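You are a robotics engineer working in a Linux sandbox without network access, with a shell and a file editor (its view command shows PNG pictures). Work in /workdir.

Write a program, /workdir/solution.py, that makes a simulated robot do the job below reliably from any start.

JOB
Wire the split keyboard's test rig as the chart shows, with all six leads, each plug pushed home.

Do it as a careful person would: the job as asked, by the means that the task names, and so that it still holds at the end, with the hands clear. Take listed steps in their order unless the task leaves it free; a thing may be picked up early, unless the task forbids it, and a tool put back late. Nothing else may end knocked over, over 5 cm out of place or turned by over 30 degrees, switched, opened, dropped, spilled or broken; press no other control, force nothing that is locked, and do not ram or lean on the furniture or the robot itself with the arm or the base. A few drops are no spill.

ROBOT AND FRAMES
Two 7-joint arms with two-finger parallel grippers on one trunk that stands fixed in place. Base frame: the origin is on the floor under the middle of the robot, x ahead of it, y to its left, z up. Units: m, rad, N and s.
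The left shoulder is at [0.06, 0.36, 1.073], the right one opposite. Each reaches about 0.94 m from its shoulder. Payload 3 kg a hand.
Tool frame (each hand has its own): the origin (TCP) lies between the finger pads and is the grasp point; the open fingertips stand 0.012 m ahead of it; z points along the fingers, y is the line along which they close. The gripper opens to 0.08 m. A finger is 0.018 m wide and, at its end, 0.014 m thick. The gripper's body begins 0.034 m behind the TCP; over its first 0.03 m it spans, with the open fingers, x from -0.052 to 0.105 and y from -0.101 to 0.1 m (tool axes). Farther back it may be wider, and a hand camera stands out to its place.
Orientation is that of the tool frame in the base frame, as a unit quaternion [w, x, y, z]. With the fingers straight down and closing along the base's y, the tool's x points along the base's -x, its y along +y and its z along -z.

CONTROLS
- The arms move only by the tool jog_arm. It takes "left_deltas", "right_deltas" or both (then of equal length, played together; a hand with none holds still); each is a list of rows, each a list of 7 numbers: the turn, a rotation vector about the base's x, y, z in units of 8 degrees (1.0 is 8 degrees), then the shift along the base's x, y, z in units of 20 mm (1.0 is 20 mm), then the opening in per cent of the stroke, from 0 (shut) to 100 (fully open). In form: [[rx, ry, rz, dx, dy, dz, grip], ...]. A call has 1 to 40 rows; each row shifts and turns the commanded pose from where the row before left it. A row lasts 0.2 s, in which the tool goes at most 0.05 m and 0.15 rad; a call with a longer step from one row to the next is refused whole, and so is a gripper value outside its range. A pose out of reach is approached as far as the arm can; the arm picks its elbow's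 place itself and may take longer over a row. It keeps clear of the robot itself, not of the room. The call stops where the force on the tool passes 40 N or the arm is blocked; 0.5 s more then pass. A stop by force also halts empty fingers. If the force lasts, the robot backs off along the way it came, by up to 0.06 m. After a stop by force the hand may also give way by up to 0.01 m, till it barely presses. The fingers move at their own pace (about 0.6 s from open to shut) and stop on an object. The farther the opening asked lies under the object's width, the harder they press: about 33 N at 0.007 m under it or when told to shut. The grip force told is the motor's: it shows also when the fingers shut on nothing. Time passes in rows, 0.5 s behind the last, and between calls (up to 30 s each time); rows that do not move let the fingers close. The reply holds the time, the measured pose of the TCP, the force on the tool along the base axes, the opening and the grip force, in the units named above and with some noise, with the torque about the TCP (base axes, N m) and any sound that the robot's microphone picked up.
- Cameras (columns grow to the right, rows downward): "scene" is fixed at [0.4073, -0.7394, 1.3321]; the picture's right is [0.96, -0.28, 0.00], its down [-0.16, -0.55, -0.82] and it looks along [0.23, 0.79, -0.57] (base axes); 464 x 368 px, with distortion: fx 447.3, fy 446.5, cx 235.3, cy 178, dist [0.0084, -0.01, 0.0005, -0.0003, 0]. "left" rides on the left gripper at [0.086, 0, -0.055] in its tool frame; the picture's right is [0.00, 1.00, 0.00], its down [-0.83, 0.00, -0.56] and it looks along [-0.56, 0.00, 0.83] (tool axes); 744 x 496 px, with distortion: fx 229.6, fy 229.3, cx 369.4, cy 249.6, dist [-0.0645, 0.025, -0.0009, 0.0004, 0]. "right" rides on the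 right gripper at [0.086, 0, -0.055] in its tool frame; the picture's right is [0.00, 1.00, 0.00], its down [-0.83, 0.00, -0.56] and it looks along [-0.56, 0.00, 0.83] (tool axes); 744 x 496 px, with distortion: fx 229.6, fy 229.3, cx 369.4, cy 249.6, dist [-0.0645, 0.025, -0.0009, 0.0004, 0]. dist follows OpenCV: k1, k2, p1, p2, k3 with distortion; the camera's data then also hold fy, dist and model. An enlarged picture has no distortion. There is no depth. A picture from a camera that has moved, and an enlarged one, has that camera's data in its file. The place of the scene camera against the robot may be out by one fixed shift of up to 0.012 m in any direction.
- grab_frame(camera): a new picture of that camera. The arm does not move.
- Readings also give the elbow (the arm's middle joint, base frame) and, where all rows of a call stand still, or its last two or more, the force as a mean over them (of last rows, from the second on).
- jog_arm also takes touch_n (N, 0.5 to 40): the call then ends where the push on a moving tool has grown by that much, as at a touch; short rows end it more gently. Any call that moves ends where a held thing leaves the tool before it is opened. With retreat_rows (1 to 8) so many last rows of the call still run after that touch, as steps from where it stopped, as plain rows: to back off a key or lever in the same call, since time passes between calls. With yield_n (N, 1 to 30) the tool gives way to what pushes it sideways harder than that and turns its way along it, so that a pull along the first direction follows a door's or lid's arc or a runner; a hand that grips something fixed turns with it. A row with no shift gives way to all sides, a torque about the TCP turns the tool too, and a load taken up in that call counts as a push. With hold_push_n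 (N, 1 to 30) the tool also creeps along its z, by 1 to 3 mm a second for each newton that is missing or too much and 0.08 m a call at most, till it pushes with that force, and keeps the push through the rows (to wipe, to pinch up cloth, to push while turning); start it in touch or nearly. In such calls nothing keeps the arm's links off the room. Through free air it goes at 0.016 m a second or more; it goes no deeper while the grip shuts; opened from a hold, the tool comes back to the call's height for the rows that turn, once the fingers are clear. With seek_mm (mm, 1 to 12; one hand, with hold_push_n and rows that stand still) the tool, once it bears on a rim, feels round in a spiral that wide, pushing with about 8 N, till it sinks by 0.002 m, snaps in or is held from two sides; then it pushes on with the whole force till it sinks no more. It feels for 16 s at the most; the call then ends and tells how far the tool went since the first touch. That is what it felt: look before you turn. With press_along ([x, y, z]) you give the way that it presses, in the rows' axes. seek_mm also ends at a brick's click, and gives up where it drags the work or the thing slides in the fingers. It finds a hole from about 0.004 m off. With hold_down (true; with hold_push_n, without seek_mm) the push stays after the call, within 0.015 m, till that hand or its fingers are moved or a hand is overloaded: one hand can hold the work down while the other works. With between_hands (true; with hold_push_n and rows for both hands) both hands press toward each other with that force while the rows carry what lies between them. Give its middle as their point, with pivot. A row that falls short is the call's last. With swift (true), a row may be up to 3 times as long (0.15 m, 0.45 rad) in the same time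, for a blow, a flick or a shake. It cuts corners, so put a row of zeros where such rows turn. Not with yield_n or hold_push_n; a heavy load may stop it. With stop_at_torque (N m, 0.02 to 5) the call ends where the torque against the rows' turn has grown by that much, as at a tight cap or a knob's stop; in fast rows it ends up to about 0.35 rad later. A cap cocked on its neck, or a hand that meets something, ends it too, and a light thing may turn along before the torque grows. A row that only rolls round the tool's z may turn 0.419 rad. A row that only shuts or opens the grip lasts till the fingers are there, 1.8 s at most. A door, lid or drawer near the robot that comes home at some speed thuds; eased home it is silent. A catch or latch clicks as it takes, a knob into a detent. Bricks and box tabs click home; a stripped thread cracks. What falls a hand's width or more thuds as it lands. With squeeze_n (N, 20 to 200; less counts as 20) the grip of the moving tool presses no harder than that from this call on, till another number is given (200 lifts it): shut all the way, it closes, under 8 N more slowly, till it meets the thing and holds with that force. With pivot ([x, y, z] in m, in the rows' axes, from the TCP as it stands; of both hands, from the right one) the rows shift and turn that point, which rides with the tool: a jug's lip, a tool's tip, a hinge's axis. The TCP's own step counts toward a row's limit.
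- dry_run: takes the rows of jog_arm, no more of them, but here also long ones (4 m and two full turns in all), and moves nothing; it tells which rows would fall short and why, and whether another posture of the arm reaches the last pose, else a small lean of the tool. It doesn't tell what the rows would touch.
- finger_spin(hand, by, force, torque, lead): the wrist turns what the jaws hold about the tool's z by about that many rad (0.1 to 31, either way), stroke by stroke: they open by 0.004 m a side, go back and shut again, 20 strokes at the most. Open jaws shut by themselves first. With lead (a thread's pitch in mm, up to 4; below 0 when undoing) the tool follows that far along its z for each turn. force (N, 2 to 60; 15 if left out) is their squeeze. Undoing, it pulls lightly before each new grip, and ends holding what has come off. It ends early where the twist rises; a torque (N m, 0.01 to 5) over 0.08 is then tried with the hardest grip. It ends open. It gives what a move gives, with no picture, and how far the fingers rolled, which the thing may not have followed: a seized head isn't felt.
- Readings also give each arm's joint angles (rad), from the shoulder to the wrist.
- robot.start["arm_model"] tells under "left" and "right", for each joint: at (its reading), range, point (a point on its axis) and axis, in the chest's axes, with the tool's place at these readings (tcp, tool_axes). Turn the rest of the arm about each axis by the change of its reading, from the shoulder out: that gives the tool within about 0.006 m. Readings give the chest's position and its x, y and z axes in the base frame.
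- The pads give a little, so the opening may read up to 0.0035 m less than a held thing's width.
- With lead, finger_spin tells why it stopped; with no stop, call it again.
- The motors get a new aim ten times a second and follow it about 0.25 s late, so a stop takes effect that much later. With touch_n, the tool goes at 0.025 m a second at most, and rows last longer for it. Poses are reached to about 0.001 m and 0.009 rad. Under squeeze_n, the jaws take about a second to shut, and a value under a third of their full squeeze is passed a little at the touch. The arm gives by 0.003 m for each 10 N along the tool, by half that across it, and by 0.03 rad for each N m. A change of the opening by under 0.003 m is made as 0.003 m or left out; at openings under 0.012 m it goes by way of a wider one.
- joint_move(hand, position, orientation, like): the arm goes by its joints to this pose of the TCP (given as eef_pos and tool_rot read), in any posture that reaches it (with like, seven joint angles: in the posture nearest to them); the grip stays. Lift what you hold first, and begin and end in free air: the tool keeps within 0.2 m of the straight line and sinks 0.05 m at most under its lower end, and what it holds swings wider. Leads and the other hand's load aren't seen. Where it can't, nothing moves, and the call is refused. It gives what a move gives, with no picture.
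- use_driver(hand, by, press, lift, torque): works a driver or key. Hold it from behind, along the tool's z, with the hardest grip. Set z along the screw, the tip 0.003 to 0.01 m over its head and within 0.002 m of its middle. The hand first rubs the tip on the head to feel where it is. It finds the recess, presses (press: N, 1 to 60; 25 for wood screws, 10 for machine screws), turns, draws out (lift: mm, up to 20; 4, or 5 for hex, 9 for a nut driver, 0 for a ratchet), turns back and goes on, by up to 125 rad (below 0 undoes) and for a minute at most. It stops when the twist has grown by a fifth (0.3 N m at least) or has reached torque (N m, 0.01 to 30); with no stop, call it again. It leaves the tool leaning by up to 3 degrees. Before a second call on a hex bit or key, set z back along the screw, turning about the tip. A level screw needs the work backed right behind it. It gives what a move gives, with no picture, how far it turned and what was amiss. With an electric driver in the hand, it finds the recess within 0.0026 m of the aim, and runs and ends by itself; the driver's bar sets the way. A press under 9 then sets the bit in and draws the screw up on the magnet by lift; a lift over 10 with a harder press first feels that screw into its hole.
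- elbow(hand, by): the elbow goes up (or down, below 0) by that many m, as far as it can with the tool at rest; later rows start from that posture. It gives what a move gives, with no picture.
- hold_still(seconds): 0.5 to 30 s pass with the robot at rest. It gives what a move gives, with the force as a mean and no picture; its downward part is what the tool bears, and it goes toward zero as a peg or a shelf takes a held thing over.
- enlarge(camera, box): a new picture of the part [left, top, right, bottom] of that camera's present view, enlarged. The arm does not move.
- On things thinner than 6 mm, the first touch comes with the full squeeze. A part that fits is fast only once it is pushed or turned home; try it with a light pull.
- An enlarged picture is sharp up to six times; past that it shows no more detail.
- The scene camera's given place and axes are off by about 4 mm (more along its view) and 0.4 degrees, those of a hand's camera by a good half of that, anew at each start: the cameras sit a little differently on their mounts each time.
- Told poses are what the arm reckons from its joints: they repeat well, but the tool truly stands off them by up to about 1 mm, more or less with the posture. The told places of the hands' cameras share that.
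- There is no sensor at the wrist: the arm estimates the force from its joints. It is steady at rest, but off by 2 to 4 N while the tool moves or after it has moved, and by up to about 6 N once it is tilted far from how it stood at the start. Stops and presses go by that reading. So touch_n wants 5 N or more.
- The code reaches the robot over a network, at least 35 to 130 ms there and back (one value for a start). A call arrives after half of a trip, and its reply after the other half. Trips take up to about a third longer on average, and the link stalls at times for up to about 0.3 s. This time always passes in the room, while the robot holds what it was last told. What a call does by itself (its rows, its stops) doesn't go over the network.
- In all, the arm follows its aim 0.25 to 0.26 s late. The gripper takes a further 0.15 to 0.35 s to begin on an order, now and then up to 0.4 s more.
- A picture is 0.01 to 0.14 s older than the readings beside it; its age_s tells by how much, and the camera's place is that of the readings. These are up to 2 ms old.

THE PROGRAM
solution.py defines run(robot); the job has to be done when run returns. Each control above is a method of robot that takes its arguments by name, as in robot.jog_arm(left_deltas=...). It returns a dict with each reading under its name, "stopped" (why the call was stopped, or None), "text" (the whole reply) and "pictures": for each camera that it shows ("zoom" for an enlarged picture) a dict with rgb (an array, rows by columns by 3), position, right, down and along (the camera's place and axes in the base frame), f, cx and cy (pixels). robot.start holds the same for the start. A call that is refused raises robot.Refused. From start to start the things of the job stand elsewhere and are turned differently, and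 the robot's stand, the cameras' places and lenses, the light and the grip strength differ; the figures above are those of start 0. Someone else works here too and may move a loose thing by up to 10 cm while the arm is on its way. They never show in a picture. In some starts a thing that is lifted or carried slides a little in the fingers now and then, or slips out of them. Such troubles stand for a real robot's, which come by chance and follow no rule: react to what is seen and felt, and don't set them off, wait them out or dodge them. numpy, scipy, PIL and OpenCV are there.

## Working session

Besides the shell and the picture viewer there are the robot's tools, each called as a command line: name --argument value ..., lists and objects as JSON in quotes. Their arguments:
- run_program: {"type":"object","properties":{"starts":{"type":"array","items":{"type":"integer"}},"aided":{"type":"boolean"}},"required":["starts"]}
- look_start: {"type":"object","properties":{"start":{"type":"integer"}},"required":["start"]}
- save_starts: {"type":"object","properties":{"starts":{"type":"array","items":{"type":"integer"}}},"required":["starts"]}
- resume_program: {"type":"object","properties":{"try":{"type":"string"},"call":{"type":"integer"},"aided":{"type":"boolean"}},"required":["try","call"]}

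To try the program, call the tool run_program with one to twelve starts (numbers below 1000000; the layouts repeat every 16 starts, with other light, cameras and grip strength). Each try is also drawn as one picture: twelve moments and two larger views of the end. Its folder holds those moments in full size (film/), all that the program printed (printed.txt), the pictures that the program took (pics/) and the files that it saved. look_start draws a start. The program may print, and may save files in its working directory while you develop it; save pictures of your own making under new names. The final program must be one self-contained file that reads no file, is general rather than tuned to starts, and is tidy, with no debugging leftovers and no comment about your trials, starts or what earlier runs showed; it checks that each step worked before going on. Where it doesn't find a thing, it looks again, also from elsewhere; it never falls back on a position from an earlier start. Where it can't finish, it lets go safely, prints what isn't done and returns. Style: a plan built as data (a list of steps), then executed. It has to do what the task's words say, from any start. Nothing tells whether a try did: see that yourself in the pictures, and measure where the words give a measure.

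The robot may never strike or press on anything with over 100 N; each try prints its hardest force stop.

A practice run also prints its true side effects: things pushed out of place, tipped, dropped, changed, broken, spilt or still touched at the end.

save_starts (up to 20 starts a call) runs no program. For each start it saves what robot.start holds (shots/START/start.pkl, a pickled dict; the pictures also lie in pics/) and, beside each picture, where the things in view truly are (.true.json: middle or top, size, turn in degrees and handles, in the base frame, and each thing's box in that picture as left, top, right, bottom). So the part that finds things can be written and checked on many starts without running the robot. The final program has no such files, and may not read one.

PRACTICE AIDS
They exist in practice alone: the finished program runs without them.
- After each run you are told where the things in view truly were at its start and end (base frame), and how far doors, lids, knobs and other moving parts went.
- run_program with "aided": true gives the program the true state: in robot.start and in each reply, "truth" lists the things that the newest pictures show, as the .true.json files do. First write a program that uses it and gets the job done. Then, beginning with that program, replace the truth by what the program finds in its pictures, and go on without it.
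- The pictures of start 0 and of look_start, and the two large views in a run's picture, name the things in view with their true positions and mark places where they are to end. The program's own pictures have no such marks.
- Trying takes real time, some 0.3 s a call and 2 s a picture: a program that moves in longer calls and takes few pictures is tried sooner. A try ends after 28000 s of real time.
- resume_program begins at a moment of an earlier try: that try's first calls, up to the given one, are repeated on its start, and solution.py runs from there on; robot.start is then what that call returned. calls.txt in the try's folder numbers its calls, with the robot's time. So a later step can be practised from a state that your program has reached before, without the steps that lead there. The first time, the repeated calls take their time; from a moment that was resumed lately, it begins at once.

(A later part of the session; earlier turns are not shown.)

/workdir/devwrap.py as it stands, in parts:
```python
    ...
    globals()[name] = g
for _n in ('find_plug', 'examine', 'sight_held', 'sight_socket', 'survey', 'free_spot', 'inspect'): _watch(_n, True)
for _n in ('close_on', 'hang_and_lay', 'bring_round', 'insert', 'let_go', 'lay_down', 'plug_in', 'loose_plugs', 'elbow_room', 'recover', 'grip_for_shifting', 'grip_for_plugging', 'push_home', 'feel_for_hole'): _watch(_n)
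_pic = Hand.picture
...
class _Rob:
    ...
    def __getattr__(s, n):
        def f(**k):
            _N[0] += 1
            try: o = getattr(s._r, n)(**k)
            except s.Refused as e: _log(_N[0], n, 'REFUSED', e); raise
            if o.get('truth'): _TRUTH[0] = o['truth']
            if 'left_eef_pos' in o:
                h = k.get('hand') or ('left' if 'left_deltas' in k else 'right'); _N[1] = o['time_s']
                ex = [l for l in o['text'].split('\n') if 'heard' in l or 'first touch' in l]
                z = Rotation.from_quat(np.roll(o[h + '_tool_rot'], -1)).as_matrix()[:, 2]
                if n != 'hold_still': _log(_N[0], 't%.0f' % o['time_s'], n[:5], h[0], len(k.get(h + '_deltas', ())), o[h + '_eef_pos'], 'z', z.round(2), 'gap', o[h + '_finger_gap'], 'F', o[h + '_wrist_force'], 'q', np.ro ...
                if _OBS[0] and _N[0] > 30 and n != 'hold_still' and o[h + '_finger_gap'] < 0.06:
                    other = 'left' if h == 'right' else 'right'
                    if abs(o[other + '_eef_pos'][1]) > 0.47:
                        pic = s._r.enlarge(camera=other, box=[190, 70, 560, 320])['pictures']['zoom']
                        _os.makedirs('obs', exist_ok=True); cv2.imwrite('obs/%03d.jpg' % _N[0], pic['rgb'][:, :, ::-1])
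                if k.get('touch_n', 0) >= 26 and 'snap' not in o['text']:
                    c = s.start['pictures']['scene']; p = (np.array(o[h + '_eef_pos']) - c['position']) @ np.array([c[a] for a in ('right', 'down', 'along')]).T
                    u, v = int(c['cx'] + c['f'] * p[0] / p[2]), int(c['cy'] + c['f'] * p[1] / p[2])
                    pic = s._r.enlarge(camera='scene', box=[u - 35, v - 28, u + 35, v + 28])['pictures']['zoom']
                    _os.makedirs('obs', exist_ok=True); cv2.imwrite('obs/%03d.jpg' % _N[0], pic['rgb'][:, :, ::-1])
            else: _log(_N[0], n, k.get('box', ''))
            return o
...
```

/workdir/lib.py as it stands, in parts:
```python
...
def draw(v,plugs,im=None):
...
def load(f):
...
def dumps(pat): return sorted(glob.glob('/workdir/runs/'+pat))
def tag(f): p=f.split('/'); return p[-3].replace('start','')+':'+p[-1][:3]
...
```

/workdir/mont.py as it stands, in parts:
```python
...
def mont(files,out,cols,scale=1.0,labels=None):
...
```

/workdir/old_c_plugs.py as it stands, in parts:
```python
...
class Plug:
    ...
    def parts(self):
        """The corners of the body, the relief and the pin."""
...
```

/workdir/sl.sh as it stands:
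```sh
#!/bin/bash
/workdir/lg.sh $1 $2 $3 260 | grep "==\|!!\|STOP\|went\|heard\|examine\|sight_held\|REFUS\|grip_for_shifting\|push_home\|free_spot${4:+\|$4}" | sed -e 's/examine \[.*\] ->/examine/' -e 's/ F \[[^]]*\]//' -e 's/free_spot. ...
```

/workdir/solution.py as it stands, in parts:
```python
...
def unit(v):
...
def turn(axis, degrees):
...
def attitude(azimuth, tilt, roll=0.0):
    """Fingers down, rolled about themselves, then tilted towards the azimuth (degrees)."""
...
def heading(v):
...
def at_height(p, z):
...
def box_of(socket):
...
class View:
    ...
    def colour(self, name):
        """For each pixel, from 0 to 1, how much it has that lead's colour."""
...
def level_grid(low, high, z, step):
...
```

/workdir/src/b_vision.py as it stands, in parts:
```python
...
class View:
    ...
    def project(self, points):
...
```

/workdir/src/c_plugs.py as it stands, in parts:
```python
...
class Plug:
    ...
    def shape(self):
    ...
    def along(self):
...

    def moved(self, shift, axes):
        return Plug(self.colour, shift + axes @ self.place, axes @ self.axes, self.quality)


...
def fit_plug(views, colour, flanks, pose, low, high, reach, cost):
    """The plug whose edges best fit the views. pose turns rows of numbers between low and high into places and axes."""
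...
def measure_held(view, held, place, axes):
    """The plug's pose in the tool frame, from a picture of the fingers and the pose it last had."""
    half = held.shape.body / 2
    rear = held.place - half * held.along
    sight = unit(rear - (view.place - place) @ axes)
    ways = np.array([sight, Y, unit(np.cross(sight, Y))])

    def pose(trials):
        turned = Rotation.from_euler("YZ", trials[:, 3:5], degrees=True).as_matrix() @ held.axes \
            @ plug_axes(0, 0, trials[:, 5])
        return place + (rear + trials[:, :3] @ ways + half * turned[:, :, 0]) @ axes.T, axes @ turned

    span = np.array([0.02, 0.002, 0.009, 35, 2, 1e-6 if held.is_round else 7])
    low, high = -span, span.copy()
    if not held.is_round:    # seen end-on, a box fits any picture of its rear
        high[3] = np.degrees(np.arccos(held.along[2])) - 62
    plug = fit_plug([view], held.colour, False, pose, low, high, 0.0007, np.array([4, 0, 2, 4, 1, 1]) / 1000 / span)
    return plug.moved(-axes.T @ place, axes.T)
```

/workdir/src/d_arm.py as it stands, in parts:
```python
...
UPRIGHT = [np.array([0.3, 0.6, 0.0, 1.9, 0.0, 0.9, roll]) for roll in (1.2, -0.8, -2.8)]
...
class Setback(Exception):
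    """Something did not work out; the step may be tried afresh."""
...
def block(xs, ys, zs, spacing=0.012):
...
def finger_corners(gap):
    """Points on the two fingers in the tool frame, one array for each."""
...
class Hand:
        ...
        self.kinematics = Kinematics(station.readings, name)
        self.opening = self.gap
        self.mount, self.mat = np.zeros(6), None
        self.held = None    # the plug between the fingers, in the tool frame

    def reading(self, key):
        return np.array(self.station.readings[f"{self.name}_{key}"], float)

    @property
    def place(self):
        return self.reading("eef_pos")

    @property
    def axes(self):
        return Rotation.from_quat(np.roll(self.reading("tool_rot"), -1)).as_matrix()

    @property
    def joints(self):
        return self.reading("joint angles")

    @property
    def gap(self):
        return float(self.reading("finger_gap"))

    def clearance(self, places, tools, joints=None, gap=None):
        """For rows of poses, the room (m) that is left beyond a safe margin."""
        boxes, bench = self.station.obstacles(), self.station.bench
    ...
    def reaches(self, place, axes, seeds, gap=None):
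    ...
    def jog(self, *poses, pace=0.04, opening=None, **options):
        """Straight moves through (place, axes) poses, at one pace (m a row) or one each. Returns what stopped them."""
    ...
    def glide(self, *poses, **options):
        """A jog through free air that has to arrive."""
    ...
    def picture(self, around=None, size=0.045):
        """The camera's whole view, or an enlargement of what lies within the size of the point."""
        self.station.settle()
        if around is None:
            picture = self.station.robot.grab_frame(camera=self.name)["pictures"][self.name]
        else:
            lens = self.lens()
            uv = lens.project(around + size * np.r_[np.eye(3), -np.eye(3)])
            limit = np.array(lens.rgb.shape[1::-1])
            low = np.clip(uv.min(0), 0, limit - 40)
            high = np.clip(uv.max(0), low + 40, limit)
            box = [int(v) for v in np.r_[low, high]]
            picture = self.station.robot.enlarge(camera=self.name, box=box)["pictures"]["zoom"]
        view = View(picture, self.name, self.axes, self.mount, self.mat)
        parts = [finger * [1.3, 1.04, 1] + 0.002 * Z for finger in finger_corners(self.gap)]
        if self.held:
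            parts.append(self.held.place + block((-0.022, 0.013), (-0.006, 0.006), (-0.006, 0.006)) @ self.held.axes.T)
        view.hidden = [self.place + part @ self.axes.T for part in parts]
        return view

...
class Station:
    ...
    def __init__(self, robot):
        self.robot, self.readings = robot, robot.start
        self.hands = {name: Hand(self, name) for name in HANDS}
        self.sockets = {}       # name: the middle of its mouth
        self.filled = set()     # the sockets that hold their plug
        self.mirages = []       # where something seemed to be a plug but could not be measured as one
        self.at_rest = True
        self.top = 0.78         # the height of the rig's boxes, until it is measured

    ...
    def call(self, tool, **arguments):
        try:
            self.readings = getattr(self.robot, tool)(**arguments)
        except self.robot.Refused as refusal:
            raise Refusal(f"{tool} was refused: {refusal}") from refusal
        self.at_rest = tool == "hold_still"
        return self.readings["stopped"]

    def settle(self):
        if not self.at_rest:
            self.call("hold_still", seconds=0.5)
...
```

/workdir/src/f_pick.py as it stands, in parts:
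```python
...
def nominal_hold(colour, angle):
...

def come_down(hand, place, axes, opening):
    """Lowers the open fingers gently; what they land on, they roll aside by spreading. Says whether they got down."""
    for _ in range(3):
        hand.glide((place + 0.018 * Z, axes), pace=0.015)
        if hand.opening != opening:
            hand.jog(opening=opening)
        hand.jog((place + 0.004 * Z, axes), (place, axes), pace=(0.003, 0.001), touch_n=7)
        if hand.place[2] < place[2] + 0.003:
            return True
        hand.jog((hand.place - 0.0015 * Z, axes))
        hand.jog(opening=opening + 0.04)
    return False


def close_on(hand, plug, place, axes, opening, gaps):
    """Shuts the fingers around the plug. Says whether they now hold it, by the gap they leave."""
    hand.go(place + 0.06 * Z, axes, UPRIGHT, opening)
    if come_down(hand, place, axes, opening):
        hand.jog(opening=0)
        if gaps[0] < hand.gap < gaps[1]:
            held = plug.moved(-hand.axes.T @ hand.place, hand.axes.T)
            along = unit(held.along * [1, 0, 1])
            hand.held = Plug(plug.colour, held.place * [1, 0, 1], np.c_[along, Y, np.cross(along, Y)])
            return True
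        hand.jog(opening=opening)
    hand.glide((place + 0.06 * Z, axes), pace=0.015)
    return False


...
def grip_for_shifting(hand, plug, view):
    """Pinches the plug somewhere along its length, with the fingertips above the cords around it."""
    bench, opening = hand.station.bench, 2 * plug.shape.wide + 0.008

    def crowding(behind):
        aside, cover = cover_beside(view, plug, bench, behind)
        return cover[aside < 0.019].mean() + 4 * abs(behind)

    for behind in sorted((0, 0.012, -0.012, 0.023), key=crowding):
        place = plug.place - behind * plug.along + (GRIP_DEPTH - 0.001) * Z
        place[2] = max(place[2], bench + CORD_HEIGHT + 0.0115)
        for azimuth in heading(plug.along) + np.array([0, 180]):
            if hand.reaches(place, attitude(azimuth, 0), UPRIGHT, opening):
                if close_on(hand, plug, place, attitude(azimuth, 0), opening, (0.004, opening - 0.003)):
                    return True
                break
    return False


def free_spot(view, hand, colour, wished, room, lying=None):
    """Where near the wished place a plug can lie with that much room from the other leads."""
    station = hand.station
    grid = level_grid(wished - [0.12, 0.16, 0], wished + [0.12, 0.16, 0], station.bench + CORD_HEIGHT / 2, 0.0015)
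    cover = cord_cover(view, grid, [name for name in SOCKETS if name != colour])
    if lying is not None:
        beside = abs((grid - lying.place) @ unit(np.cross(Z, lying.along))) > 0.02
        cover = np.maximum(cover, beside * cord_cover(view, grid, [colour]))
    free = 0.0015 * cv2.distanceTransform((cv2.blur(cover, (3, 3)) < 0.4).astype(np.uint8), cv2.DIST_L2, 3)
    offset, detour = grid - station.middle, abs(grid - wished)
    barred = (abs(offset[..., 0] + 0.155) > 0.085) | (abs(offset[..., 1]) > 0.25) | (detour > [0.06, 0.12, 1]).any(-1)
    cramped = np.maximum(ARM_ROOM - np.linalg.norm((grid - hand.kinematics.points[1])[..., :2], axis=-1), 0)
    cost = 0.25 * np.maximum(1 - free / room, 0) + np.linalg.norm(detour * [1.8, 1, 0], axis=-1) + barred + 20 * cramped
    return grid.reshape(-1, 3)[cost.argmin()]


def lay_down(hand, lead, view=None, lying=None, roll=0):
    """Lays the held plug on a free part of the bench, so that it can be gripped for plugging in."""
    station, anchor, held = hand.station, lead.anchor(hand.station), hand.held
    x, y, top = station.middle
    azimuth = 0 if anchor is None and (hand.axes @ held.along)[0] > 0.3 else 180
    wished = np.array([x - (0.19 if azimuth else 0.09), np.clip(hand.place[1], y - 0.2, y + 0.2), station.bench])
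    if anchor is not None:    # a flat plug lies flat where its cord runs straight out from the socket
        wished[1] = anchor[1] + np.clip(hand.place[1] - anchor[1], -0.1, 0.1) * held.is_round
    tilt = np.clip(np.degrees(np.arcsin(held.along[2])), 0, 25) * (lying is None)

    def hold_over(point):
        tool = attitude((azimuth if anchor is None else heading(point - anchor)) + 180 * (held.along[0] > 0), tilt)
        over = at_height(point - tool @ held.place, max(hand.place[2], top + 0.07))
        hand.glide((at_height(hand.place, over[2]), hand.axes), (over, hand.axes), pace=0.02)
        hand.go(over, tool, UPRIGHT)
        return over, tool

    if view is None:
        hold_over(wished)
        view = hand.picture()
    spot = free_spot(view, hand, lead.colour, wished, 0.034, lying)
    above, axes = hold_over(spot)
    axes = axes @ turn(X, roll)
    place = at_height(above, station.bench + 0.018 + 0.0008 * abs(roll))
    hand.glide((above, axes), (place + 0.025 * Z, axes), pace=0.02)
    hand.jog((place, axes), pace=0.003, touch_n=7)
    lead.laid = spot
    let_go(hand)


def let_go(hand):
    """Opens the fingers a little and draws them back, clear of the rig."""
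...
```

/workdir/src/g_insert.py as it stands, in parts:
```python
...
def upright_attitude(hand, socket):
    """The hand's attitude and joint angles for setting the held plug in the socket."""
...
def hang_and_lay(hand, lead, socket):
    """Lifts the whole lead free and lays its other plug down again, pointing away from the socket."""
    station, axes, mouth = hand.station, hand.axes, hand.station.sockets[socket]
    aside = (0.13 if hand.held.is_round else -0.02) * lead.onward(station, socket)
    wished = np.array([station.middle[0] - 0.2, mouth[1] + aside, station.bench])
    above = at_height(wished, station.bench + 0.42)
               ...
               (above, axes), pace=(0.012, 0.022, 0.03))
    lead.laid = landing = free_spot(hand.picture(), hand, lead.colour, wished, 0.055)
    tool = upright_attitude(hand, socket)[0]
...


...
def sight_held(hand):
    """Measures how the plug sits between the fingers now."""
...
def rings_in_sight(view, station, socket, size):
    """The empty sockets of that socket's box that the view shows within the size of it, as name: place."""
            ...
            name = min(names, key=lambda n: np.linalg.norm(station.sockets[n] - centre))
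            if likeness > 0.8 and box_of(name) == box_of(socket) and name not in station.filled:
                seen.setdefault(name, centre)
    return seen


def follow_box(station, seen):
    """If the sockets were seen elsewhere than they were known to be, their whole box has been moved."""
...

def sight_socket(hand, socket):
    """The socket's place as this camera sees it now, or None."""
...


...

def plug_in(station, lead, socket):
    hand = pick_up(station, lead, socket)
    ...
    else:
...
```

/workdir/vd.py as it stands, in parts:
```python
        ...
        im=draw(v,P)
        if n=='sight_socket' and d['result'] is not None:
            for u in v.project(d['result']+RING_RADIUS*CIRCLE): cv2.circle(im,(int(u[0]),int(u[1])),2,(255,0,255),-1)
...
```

View /workdir/view/a.png

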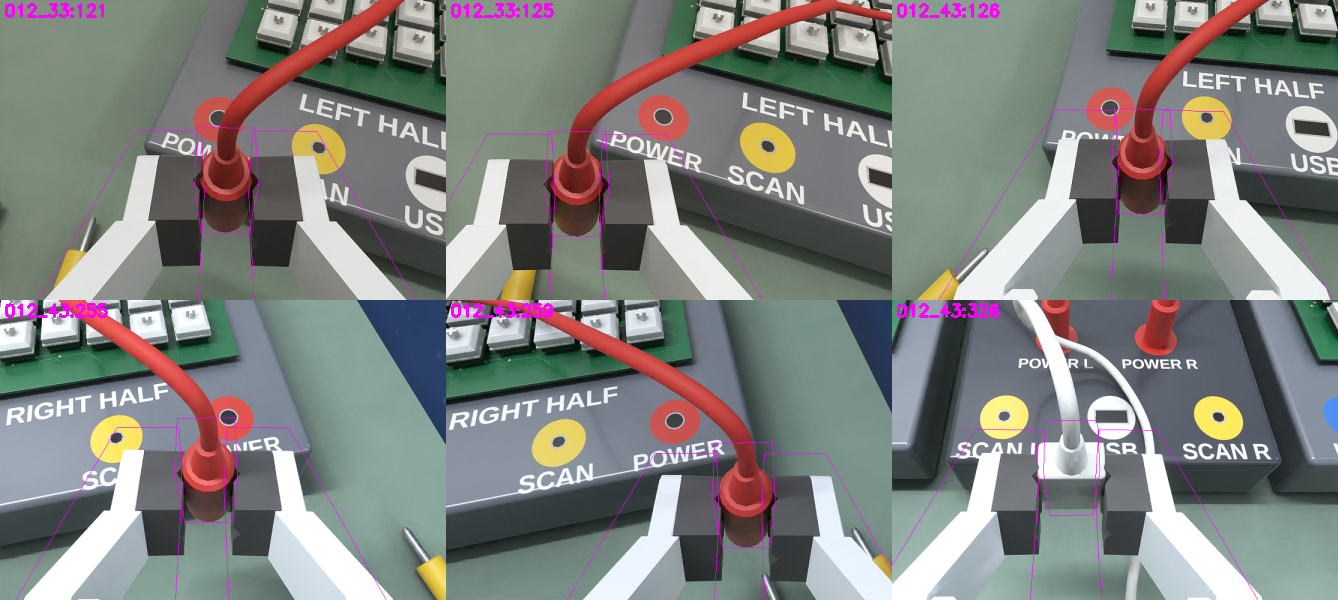

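```bash
cd /workdir && cat > t24.py <<'E'
from lib import *
import sys,os
from multiprocessing import Pool
def job(f):
    d=load(f); h=d['args'][0]
    if h.held is None or h.held.colour=='white' or not d['views'] or h.held.quality>0: return None
    v=d['views'][0]; t0=time.time()
    q=measure_held(v,h.held,h.place,h.axes); p=q.moved(h.place,h.axes)
    u=v.project(p.place-p.along*0.0125).astype(int)
    im=cv2.convertScaleAbs(draw(v,[p]),alpha=1.35)
    im=cv2.copyMakeBorder(im,200,200,200,200,0)[u[1]+110:u[1]+400,u[0]+115:u[0]+285]
    a=lambda p:np.degrees(np.arctan2(-p.along[0],p.along[2]))
    r=lambda p:(p.place-p.along*p.shape.body/2)*1000
    return tag(f)[2:],im,h.held.colour,a(h.held),a(q),r(q)-r(h.held),q.quality,time.time()-t0
if __name__=='__main__':
    R=[r for r in Pool(4).map(job,dumps('01[0-9]*/dump/*sight_held*')) if r]
    pickle.dump(R,open('view/held.pkl','wb'))
    print(len(R),'t',np.mean([r[7] for r in R]).round(1))
    for c in ('red','yellow','blue'):
        print(c,' '.join('%s:%.0f>%.0f'%(r[0][-6:],r[3],r[4]) for r in R if r[2]==c))
        D=np.array([r[5] for r in R if r[2]==c]); print('  rear shift',D.mean(0).round(1),D.std(0).round(1))
    R.sort(key=lambda r:r[4]-r[3])
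    S=R[:22]+R[-11:]
    mont([r[1] for r in S],'view/a.png',11,0.9,['%s %.0f>%.0f'%(r[0][-6:],r[3],r[4]) for r in S])
E
nproc; python t24.py
```

```text
2
96 t 1.8
red 33:063:63>64 33:106:75>75 33:134:63>63 33:158:75>75 34:061:63>68 34:190:63>66 34:270:75>72 35:056:63>66 35:079:75>76 35:108:63>64 35:132:75>75 44:056:63>64 44:174:63>64 44:219:75>75 33:061:65>67 33:104:62>62 33:129:75>74 33:179:62>66 33:203:75>75 34:061:65>65 34:085:75>75 34:135:62>62 34:179:75>78 35:056:62>63 35:080:75>76 35:111:62>63 35:136:75>77 44:072:62>63 44:096:75>74 44:132:75>75 33:061:62>58 33:119:75>74 33:191:62>63 43:065:62>63 43:124:75>76 43:194:62>63 43:253:75>72 44:056:62>62 44:114:75>75 44:206:65>64 44:285:75>77 47:198:62>63 47:256:75>76 47:326:62>63 47:387:75>76
  rear shift [ 0.8  0.1 -0.9] [1.4 0.4 1.2]
yellow 34:534:72>74 34:605:72>79 34:629:75>78 35:332:76>78 35:356:75>80 35:385:72>71 35:409:75>75 33:452:72>73 33:498:75>78 33:555:75>80 33:639:79>80 33:716:72>72 33:780:72>73 33:841:72>75 33:892:72>74 34:274:72>72 34:301:75>77 34:332:72>74 34:359:75>78 35:220:76>74 35:245:75>80 35:276:72>76 35:302:75>77 44:103:75>80 44:973:72>75 43:467:76>74 43:535:75>76 43:628:72>72 43:692:75>82 44:491:72>74 44:598:75>79 44:672:72>75 44:741:75>77 47:630:72>75 47:698:75>78 47:772:72>73 47:837:75>77
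  rear shift [0.5 0.2 0. ] [1.1 0.5 1.4]
blue 35:437:72>72 35:460:75>76 35:502:75>78 35:532:75>76 34:390:72>73 34:415:75>78 35:332:72>71 35:357:75>77 44:190:72>71 44:195:72>74 44:198:75>80 44:809:72>70 47:910:72>74 47:978:75>77
  rear shift [0.1 0.3 0.4] [1.  0.5 0.9]
```

View /workdir/view/a.png

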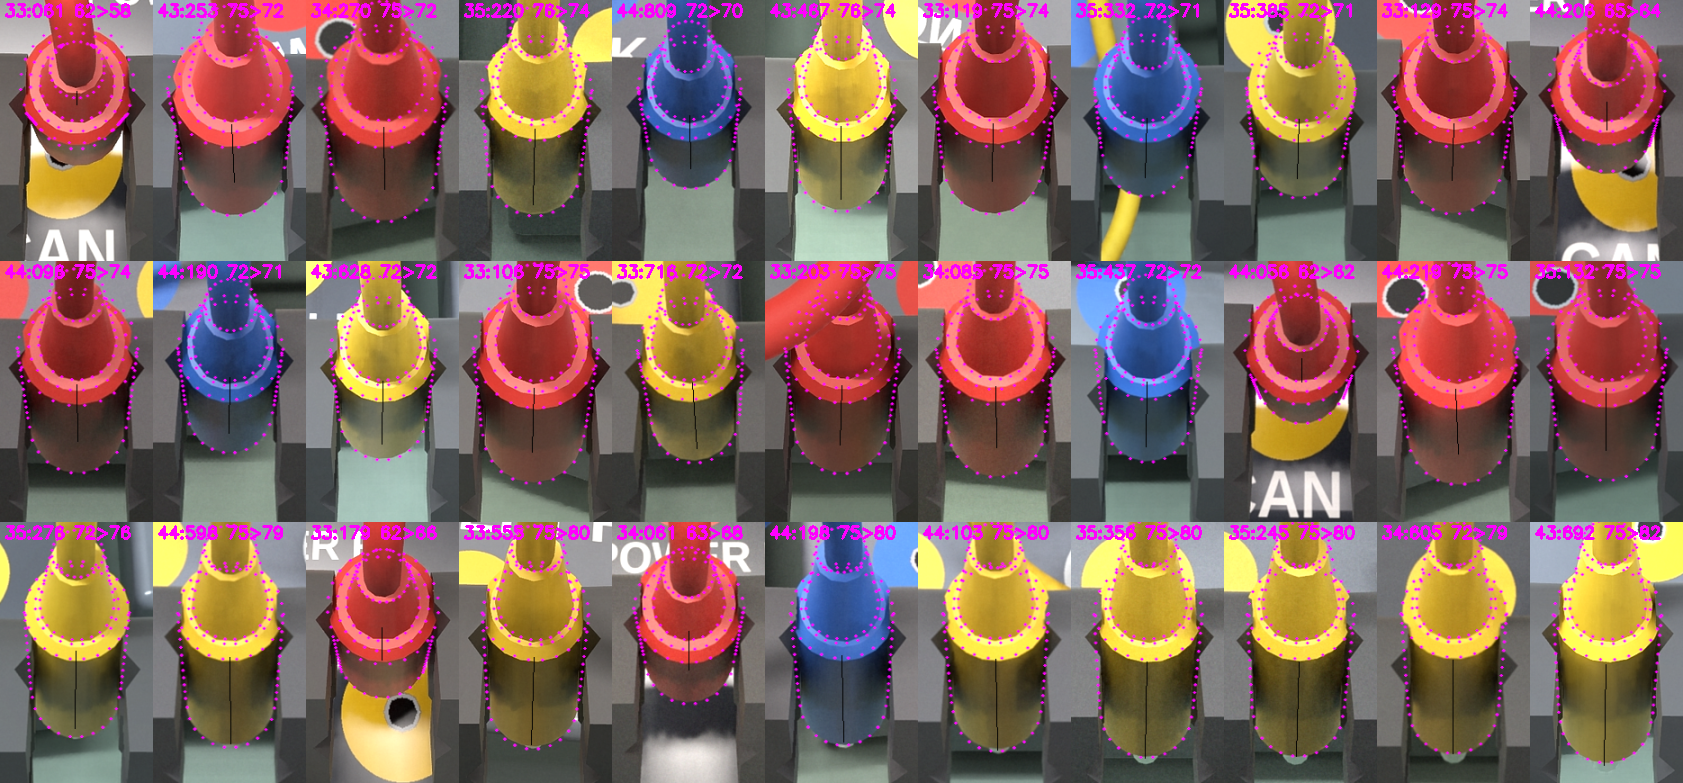

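```bash
cd /workdir && for r in 47 43 44; do echo "#### $r"; ./sl.sh 012_start$r 0 9999 | grep -a "==\|!!\|shift\|limit\|REFUS\|T7\|pop\|thud" | cut -c1-100 | sed 's/STOP: the force on the tool passed its/F/'| head -60; done
```

```text
#### 47
== 38 red tester POWER L]
 > 51 shift True
55 t88 r 9 [0.612, -0.0616, 0.761] gap 0.0107 STOP: touch T7
69 t105 r 10 [0.6101, -0.0575, 0.7607] gap 0.02 STOP: touch T7
74 t112 r 9 [0.6103, -0.0573, 0.7608] gap 0.0198 STOP: touch T7
79 t118 r 9 [0.6108, -0.057, 0.761] gap 0.0198 STOP: touch T7
85 t126 r 10 [0.5805, -0.074, 0.7601] gap 0.0198 STOP: touch T7
90 t132 r 10 [0.5801, -0.0741, 0.7602] gap 0.0198 STOP: touch T7
92 t134 r 1 [0.5795, -0.0733, 0.7598] gap 0.024 F limit at 40 N
95 t139 r 10 [0.5805, -0.0736, 0.76] gap 0.02 STOP stopped in row 10 (right hand): touch T7
101 t147 r 10 [0.6002, -0.0631, 0.7608] gap 0.02 STOP: touch T7
106 t154 r 9 [0.6005, -0.0625, 0.7609] gap 0.02 STOP: touch T7
112 t161 r 11 [0.6, -0.0628, 0.7608] gap 0.02 STOP: touch T7
118 t170 r 10 [0.59, -0.0692, 0.761] gap 0.02 STOP: touch T7
123 t176 r 10 [0.5894, -0.0687, 0.7609] gap 0.02 STOP: touch T7
128 t183 r 10 [0.5904, -0.0698, 0.7608] gap 0.02 STOP: touch T7
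 > 131 shift False
143 t200 r 10 [0.5924, -0.0672, 0.7633] gap 0.0195 STOP: touch T7
148 t206 r 9 [0.5929, -0.0668, 0.7635] gap 0.0195 STOP: touch T7
150 t208 r 1 [0.5919, -0.0655, 0.7639] gap 0.0517 F limit at 40
153 t212 r 10 [0.5938, -0.068, 0.7634] gap 0.0198 STOP: touch T7
159 t220 r 10 [0.58, -0.074, 0.7594] gap 0.0198 STOP stopped in row 10 (right hand): touch T7
161 t223 r 1 [0.5795, -0.0737, 0.7594] gap 0.0522 F limit at 40
164 t228 r 10 [0.5795, -0.0745, 0.7583] gap 0.0203 STOP stopped in row 10 (right hand): touch T7
 > 170 shift True
== 238 red left POWER]
== 301 red tester POWER R]
319 joint_move REFUSED it found no way there; nothing moved
== 366 red right POWER]
382 joint_move REFUSED it found no way there; nothing moved
== 433 white tester USB]
 > 447 shift True
== 524 white left USB]
 > 537 shift True
== 605 yellow tester SCAN L]
== 680 yellow left SCAN]
== 748 yellow tester SCAN R]
== 818 yellow right SCAN]
== 887 blue left LINK]
== 960 blue right LINK]
#### 43
== 38 red tester POWER L]
58 joint_move REFUSED it found no way there; nothing moved
== 106 red left POWER]
== 170 red tester POWER R]
== 234 red right POWER]
== 302 white tester USB]
== 373 white left USB]
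== 441 yellow tester SCAN L]
== 517 yellow left SCAN]
== 585 yellow tester SCAN R]
 > 600 shift True
== 673 yellow right SCAN]
#### 44
== 34 red tester POWER L]
== 96 red left POWER]
== 163 red tester POWER R]
 > 176 shift True
194 t330 r 10 [0.6355, -0.2346, 0.7546] gap 0.03 STOP stopped in row 10 (right hand): touch T7
200 joint_move REFUSED it found no way there; nothing moved
== 246 red right POWER]
 > 260 shift True
== 334 white tester USB]
== 405 white left USB]
== 468 yellow tester SCAN L]
== 542 yellow left SCAN]
 > 555 shift True
 > 574 shift True
== 648 yellow tester SCAN R]
== 722 yellow right SCAN]
== 786 blue left LINK]
```

```bash
cd /workdir && ls runs/012_start47/dump | head -22 | tr '\n' ' '; python vd.py 0.6 4 '012_start47/dump/04*_find_plug.pkl' '012_start47/dump/04*_examine.pkl' '012_start47/dump/06*_find_plug.pkl' '012_start47/dump/06*_examine.pkl' '012_start47/dump/1[34]*_examine.pkl' '012_start47/dump/18*_examine.pkl'; ./lg.sh 012_start47 66 80 140
```

```text
038_survey.pkl 041_find_plug.pkl 047_examine.pkl 051_free_spot.pkl 060_find_plug.pkl 066_examine.pkl 134_find_plug.pkl 140_examine.pkl 170_free_spot.pkl 179_find_plug.pkl 185_examine.pkl 192_free_spot.pkl 198_sight_held.pkl 199_sight_socket.pkl 241_find_plug.pkl 247_examine.pkl 256_sight_held.pkl 258_sight_socket.pkl 261_sight_held.pkl 262_sight_socket.pkl 305_find_plug.pkl 311_examine.pkl 012_47:047 examine red (0.5138 -0.0577 0.7468) az 7 pitch 0.6 roll 0 q 0.81 [-1.1465 -0.7895  0.8504]
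012_47:047 examine red (0.5138 -0.0577 0.7468) az 7 pitch 0.6 roll 0 q 0.81 [-1.1465 -0.7895  0.8504]
012_47:066 examine red (0.6002 -0.0631 0.7461) az 29 pitch 1.0 roll 0 q 0.79 [-1.6349 -0.569   0.1217]
012_47:066 examine red (0.6002 -0.0631 0.7461) az 29 pitch 1.0 roll 0 q 0.79 [-1.6349 -0.569   0.1217]
012_47:140 examine red (0.6000 -0.0631 0.7460) az 29 pitch -0.2 roll 0 q 0.80 [-1.8522 -0.5929  0.0245]
012_47:140 examine red (0.6000 -0.0631 0.7460) az 29 pitch -0.2 roll 0 q 0.80 [-1.8522 -0.5929  0.0245]
012_47:185 examine red (0.6008 -0.1660 0.7467) az 2 pitch 0.7 roll 0 q 0.81 [-1.1563 -0.0198  0.6677]
012_47:185 examine red (0.6008 -0.1660 0.7467) az 2 pitch 0.7 roll 0 q 0.81 [-1.1563 -0.0198  0.6677]
 > 66 examine [right <red [ 0.601 -0.0628 0.7455] az30 p0.0 r0 q1.00>] -> [<red [ 0.6002 -0.0631 0.7461] az29 p1.0 r0 q0.79> .]
67 t102 jog_a r 2 [0.6109, -0.0557, 0.8152] z [ 0. -0.01 -1. ] gap 0.02 F [-0.2, 0.0, 0.5] 
68 t103 jog_a r 3 [0.6111, -0.0579, 0.773] z [-0. 0. -1.] gap 0.02 F [0.4, -0.2, 1.0] 
69 t105 jog_a r 10 [0.6101, -0.0575, 0.7607] z [-0. -0.01 -1. ] gap 0.02 F [-0.3, 0.4, 1.4] STOP: touch T7
70 t106 jog_a r 1 [0.6099, -0.0577, 0.7609] z [ 0. 0. -1.] gap 0.02 F [-2.1, -0.7, 5.3] 
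71 t108 jog_a r 1 [0.6101, -0.057, 0.7625] z [-0. 0.01 -1. ] gap 0.06 F [-0.3, 1.7, 3.8] 
72 t108 jog_a r 1 [0.611, -0.0578, 0.7699] z [-0. -0. -1.] gap 0.0597 F [-0.1, -0.2, 0.7] 
73 t110 jog_a r 1 [0.611, -0.0576, 0.7699] z [-0. -0. -1.] gap 0.0198 F [-0.2, 0.0, 0.7] 
74 t112 jog_a r 9 [0.6103, -0.0573, 0.7608] z [ 0. 0. -1.] gap 0.0198 F [-0.3, 1.7, 0.8] STOP: touch T7
75 t112 jog_a r 1 [0.6103, -0.0573, 0.7607] z [-0. -0. -1.] gap 0.0198 F [-2.6, -0.2, 5.4] 
76 t114 jog_a r 1 [0.6105, -0.0563, 0.7627] z [-0. 0. -1.] gap 0.06 F [-0.1, 0.6, 3.8] 
77 t115 jog_a r 1 [0.6104, -0.0581, 0.7694] z [ 0.01 -0. -1. ] gap 0.0597 F [0.4, -0.4, 0.5] 
78 t116 jog_a r 1 [0.6103, -0.0581, 0.7694] z [ 0.01 -0. -1. ] gap 0.0198 F [0.1, 0.0, 0.8] 
79 t118 jog_a r 9 [0.6108, -0.057, 0.761] z [-0.01 -0. -1. ] gap 0.0198 F [-1.4, -0.5, 0.9] STOP: touch T7
80 t119 jog_a r 1 [0.6106, -0.0571, 0.7609] z [ 0. 0. -1.] gap 0.0198 F [-2.4, -1.0, 3.8] 
```

View /workdir/view/a.png

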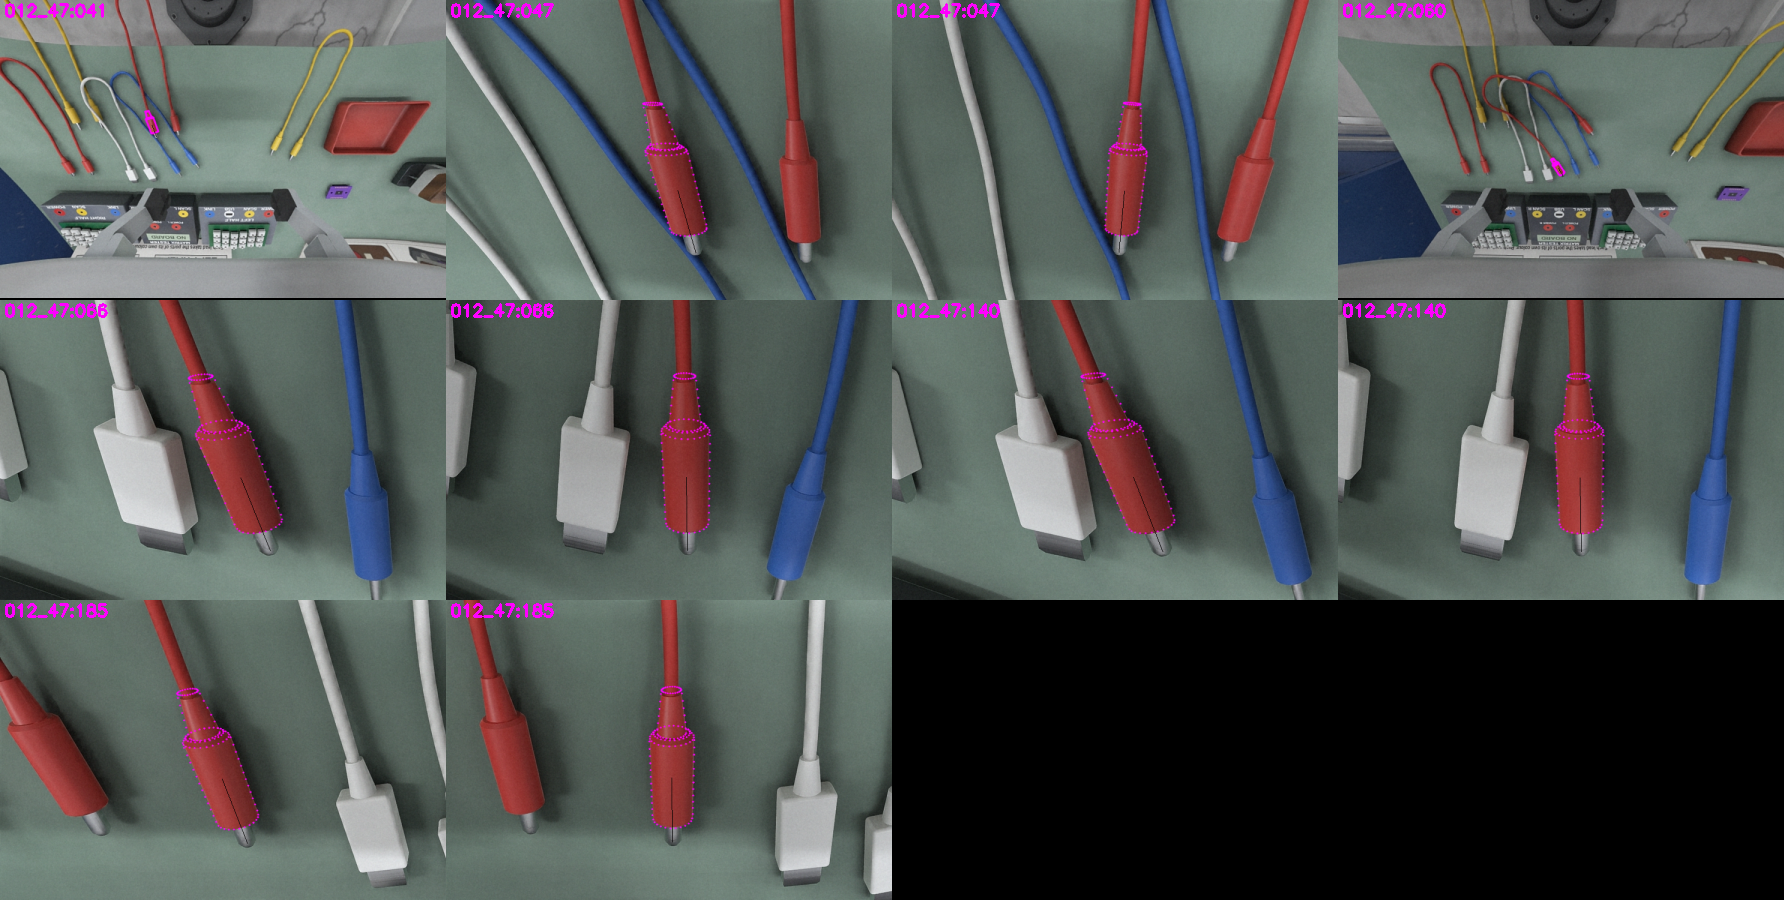

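```bash
cd /workdir && cp -r src old/src_012 && cat > ed.py <<'E'
def sub(f,a,b):
    f='/workdir/src/'+f; s=open(f).read(); assert s.count(a)==1,(f,a,s.count(a)); open(f,'w').write(s.replace(a,b))
def cut(f,a,b,new):
    f='/workdir/src/'+f; s=open(f).read(); i=s.index(a); j=len(s) if b is None else s.index(b,i); open(f,'w').write(s[:i]+new+s[j:])
E
python - <<'E'
from ed import *
sub('c_plugs.py','* 1.015','* 1.025')
sub('c_plugs.py','''    def moved(self, shift, axes):
''','''    @property
    def rear(self):
        return self.place - self.along * self.shape.body / 2

    def centred(self):
        """In the tool frame: this plug, set square and midway between the fingers."""
        along = unit(self.along * [1, 0, 1])
        return Plug(self.colour, self.place * [1, 0, 1], np.c_[along, Y, np.cross(along, Y)])

    def moved(self, shift, axes):
''')
cut('c_plugs.py','    half = held.shape.body / 2\n    rear =','    ways = np.array([sight, Y','''    held, half = held.centred(), held.shape.body / 2
    sight = unit(held.rear - (view.place - place) @ axes)
''')
sub('c_plugs.py','return place + (rear + trials','return place + (held.rear + trials')
cut('c_plugs.py','    span = np.array([0.02, 0.002','    return plug.moved(-axes.T','''    span = np.array([0.02, 0.0013, 0.009, 35, 2, 1e-6 if held.is_round else 7])
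    low, high = -span, span.copy()
    high[3] = np.degrees(np.arccos(held.along[2])) - 61    # seen end-on, a plug fits any picture of its rear
    plug = fit_plug([view], held.colour, False, pose, low, high, 0.0007, np.array([5, 0, 2, 7, 1, 1]) / 1000 / span)
''')
cut('d_arm.py','        parts = [finger * [1.3','        view.hidden = [self','''        parts = [finger * [1.1, 1.04, 1] for finger in finger_corners(self.gap)]
        if self.held:
            parts.append(self.held.place + block((-0.013, 0.013), (-0.005, 0.005), (-0.004, 0.004)) @ self.held.axes.T)
''')
sub('d_arm.py','''        self.at_rest = True
''','''        self.heard = set()      # the sounds that nobody has dealt with yet
        self.at_rest = True
''')
sub('d_arm.py','''        self.at_rest = tool == "hold_still"
''','''        self.at_rest = tool == "hold_still"
        for line in self.readings["text"].splitlines():
            if "heard" in line:
                self.heard |= {sound for sound in ("snap", "pop") if sound in line}
''')
sub('f_pick.py','''            held = plug.moved(-hand.axes.T @ hand.place, hand.axes.T)
            along = unit(held.along * [1, 0, 1])
            hand.held = Plug(plug.colour, held.place * [1, 0, 1], np.c_[along, Y, np.cross(along, Y)])
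''','''            hand.held = plug.moved(-hand.axes.T @ hand.place, hand.axes.T).centred()
''')
sub('f_pick.py','def come_down(hand, place, axes, opening):','def come_down(hand, place, axes, opening, slack):')
sub('f_pick.py','''    for _ in range(3):
        hand.glide((place + 0.018''','''    for _ in range(2):
        hand.glide((place + 0.018''')
sub('f_pick.py','if hand.place[2] < place[2] + 0.003:','if hand.place[2] < place[2] + slack:')
sub('f_pick.py','def close_on(hand, plug, place, axes, opening, gaps):','def close_on(hand, plug, place, axes, opening, gaps, slack=0.003):')
sub('f_pick.py','if come_down(hand, place, axes, opening):','if come_down(hand, place, axes, opening, slack):')
sub('f_pick.py','''        for azimuth in heading(plug.along) + np.array([0, 180]):
            if hand.reaches(place, attitude(azimuth, 0), UPRIGHT, opening):
                if close_on(hand, plug, place, attitude(azimuth, 0), opening, (0.004, opening - 0.003)):
''','''        slack = max(plug.place[2] + plug.shape.thin * (behind < 0.02) + 0.01 - place[2], 0.003)
        for azimuth in heading(plug.along) + np.array([0, 180]):
            if hand.reaches(place, attitude(azimuth, 0), UPRIGHT, opening):
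                if close_on(hand, plug, place, attitude(azimuth, 0), opening, (0.005, opening - 0.003), slack):
''')
sub('f_pick.py','def free_spot(view, hand, colour, wished, room, lying=None):','def free_spot(view, hand, colour, wished, room, leeway, lying=None):')
sub('f_pick.py','''level_grid(wished - [0.12, 0.16, 0], wished + [0.12, 0.16, 0], station.bench''','''level_grid(wished - [0.12, 0.25, 0], wished + [0.12, 0.25, 0], station.bench''')
sub('f_pick.py','''(detour > [0.06, 0.12, 1]).any(-1)''','''(detour > [0.07, leeway, 1]).any(-1)''')
sub('f_pick.py','''    cost = 0.25 * np.maximum(1 - free / room, 0) + np.linalg.norm(detour * [1.8, 1, 0], axis=-1) + barred + 20 * cramped
''','''    crowded = 0.25 * np.maximum(1 - free / room, 0) + 0.6 * np.maximum(1 - free / 0.028, 0)
    cost = crowded + np.linalg.norm(detour * [1.8, 1, 0], axis=-1) + barred + 20 * cramped
''')
sub('f_pick.py','wished, 0.034, lying)','wished, 0.036, 0.2 if anchor is None else 0.12, lying)')
sub('g_insert.py','wished, 0.055)','wished, 0.055, 0.12)')
sub('g_insert.py','''            if likeness > 0.8 and box_of(name) == box_of(socket) and name not in station.filled:
''','''            expected = np.linalg.norm(station.sockets[name] - centre) < 0.002
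            if (expected or likeness > 0.82) and box_of(name) == box_of(socket) and name not in station.filled:
''')
cut('g_insert.py','def sight_socket','def plug_in','''def sight_box(hand, socket):
    """Checks that the socket's box is where it was. Says whether any of its sockets could be seen."""
    station = hand.station
    for size in (0.065, 0.14):
        seen = rings_in_sight(hand.picture(station.sockets[socket], size), station, socket, size)
        if seen:
            follow_box(station, seen)
            return True
    return False


def take_aim(hand, lead, socket):
    """Measures the held plug and the socket from just before it. Returns the pose in which they touch."""
    station, onward = hand.station, lead.onward(hand.station, socket)
    for look, (back, aside) in enumerate(((0.05, 0.018), (0.06, -0.018), (0.08, 0.035))):   # the cord hides what is ahead
        tool = upright_attitude(hand, socket)[0]
        hover = station.sockets[socket] + [-back, onward * aside, 0.025] - tool @ hand.held.tip
        height = np.clip(hand.place[2], hover[2], hover[2] + 0.06)
        hand.glide((at_height(hover, height), tool), (hover, tool), pace=0.02)
        if look == 0:
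            sight_held(hand)
        if sight_box(hand, socket):
            break
    tool = upright_attitude(hand, socket)[0]
    return station.sockets[socket] - tool @ hand.held.tip, tool


def feel_for_hole(hand, touch, reach):
    """Lets the pin feel round on the socket's rim, by up to the reach (mm). Says whether it went in."""
    ended = hand.station.call("jog_arm", hold_push_n=10, seek_mm=reach, press_along=[0, 0, -1],
                              **{f"{hand.name}_deltas": [[0] * 7] * 3})
    return touch[2] - hand.place[2] > (0.001 if ended else 0.005)


def push_home(hand, socket):
    """Sets a plug upright whose pin is in the hole, and pushes ever harder, then rocks it. Says whether it snapped in."""
    station, mouth = hand.station, hand.station.sockets[socket]
    hand.jog((hand.place - 0.03 * Z, hand.axes), pace=0.002, touch_n=7)
    place, axes = hand.place, hand.axes
    lean = np.degrees(np.arcsin(np.cross(Z, unit(place + axes @ hand.held.rear - mouth)) @ axes[:, 1]))
    lean = np.clip(lean - np.clip(lean, -1.5, 1.5), -10, 10)
    for rock, force in ((0, 19), (0, 27), (5, 27), (-5, 27), (0, 34)):
        if "snap" in station.heard:
            break
        for share in (1, 0.5, 0):
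            spin = turn(axes[:, 1], share * (rock - lean))
            start, tool = at_height(mouth + spin @ (place - mouth), hand.place[2]), spin @ axes
            if hand.clearance(start[None] - 0.005 * Z, tool[None])[0] > -0.001:
                break
        hand.jog((start, tool), (start - 0.03 * Z, tool), pace=0.003, touch_n=force)
    return "snap" in station.heard


def grip_afresh(hand, socket):
    """Lets the plug stand in the socket by itself, and grips it again without strain."""
    angle = np.degrees(np.arccos(-hand.axes[2, 2]))
    hand.held = nominal_hold(hand.held.colour, angle)
    place = hand.station.sockets[socket] + (0.005 - hand.held.shape.pin) * Z - hand.axes @ hand.held.tip
    hand.jog(opening=2 * hand.held.shape.wide + 0.008)
    hand.glide((place, hand.axes), pace=0.003)
    hand.jog(opening=0)


def seat(hand, socket):
    """Pushes the plug home, or else draws it out again. Says whether it is home."""
    for _ in range(3):
        if push_home(hand, socket):
            return True
        if not hand.jog((hand.place + 0.007 * Z, hand.axes), pace=0.001, touch_n=10):
            return False
        grip_afresh(hand, socket)
    let_go(hand)
    raise Setback("the plug is stuck short of home")


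def insert(hand, lead, socket):
    """Aims the plug at the socket by sight, feels it into the hole and pushes it home."""
    hand.station.heard.discard("snap")
    for reach in (3, 3, 5, 5):
        touch, tool = take_aim(hand, lead, socket)
        hand.glide((touch + 0.016 * Z, tool), (touch + 0.004 * Z, tool), pace=(0.01, 0.004))
        if feel_for_hole(hand, touch, reach) and seat(hand, socket):
            hand.station.filled.add(socket)
            return
        hand.glide((at_height(hand.place, touch[2] + 0.022), hand.axes), pace=0.006)
    raise Setback("the plug did not go home")


''')
E
python - <<'E'
s=open('/workdir/devwrap.py').read()
s=s.replace("'sight_socket', 'survey'","'sight_box', 'survey'").replace("'push_home', 'feel_for_hole')","'push_home', 'feel_for_hole', 'grip_afresh', 'take_aim')").replace("k.get('touch_n', 0) >= 26","k.get('touch_n', 0) >= 34")
open('/workdir/devwrap.py','w').write(s)
E
sed -i "s/if n=='sight_socket' and d\['result'\] is not None:/if False:/" vd.py
cat > t25.py <<'E'
from lib import *
from multiprocessing import Pool
def job(f):
    d=load(f); h=d['args'][0]
    if h.held is None or not d['views']: return None
    v=d['views'][0]; q=measure_held(v,h.held,h.place,h.axes); o=d['after'][0].held
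    a=lambda p:np.degrees(np.arctan2(-p.along[0],p.along[2]))
    return '%s %s %.0f>%.0f(%.0f) q%.2f d%s'%(tag(f)[1:],h.held.colour[0],a(h.held),a(q),a(o),q.quality,((q.tip-o.tip)*1000).round(1)) if abs(a(q)-a(o))>3 or np.linalg.norm(q.tip-o.tip)>0.003 else None
if __name__=='__main__':
    F=dumps('012*/dump/*sight_held*'); R=[r for r in Pool(2).map(job,F) if r]; print(len(F)); print('\n'.join(R))
E
./build.sh dev && python -m pyflakes solution.py; python t25.py; grep -a "heard" runs/012_start47/printed.txt | head -2; python - <<'E'
exec(open('/workdir/lib.py').read())
d=load(dumps('012_start47/dump/*find_plug*')[0]); 
d=load(dumps('012_start47/dump/*sight_held*')[0]); print(d['args'][0].readings['text'][:700])
E
```

```text
1422 lines
83
12_33:061 r 62>62(58) q0.87 d[-1.8  0.2 -2.2]
12_43:697 y 82>82(81) q0.78 d[-3.5  0.3  0.7]
12_43:702 y 81>81(81) q0.81 d[-2.9  0.2  1.6]
12_44:206 r 65>64(58) q0.75 d[-2.9 -0.  -2.5]
12_44:814 b 70>70(57) q0.71 d[-4.2  0.2 -6.8]
12_44:819 b 57>70(57) q0.78 d[-4.4  0.1 -6.7]
12_47:847 y 77>76(77) q0.77 d[ 3.1 -0.1 -1.2]
time_s: 284.4
left_eef_pos: [0.3697, 0.5004, 0.9703]
left_tool_rot: [0.353, 0.356, 0.853, -0.147]
left_wrist_force: [0.3, 1.2, -0.2]
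left_ft_torque: [-0.21, 0.09, -0.32]
left_finger_gap: 0.08
left_grasp_force: 0.0
left_joint angles: [-0.463, -0.469, -0.278, 2.896, 0.915, 0.881, -2.173]
left_elbow: [-0.0142, 0.3479, 1.391]
right_eef_pos: [0.6828, -0.0185, 0.8354]
right_tool_rot: [0.002, 0.858, 0.001, 0.513]
right_wrist_force: [-3.7, 0.4, 3.4]
right_ft_torque: [0.09, 0.3, 0.28]
right_finger_gap: 0.0107
right_grasp_force: 26.3
right_joint angles: [0.81, 0.731, -0.293, 1.787, -2.136, 0.483, -0.469]
right_elbow: [0.2628, -0.181, 1.2552]
right joints allow a turn about the tool's z of: [3.491, -4.
python3.13: No module named pyflakes
```

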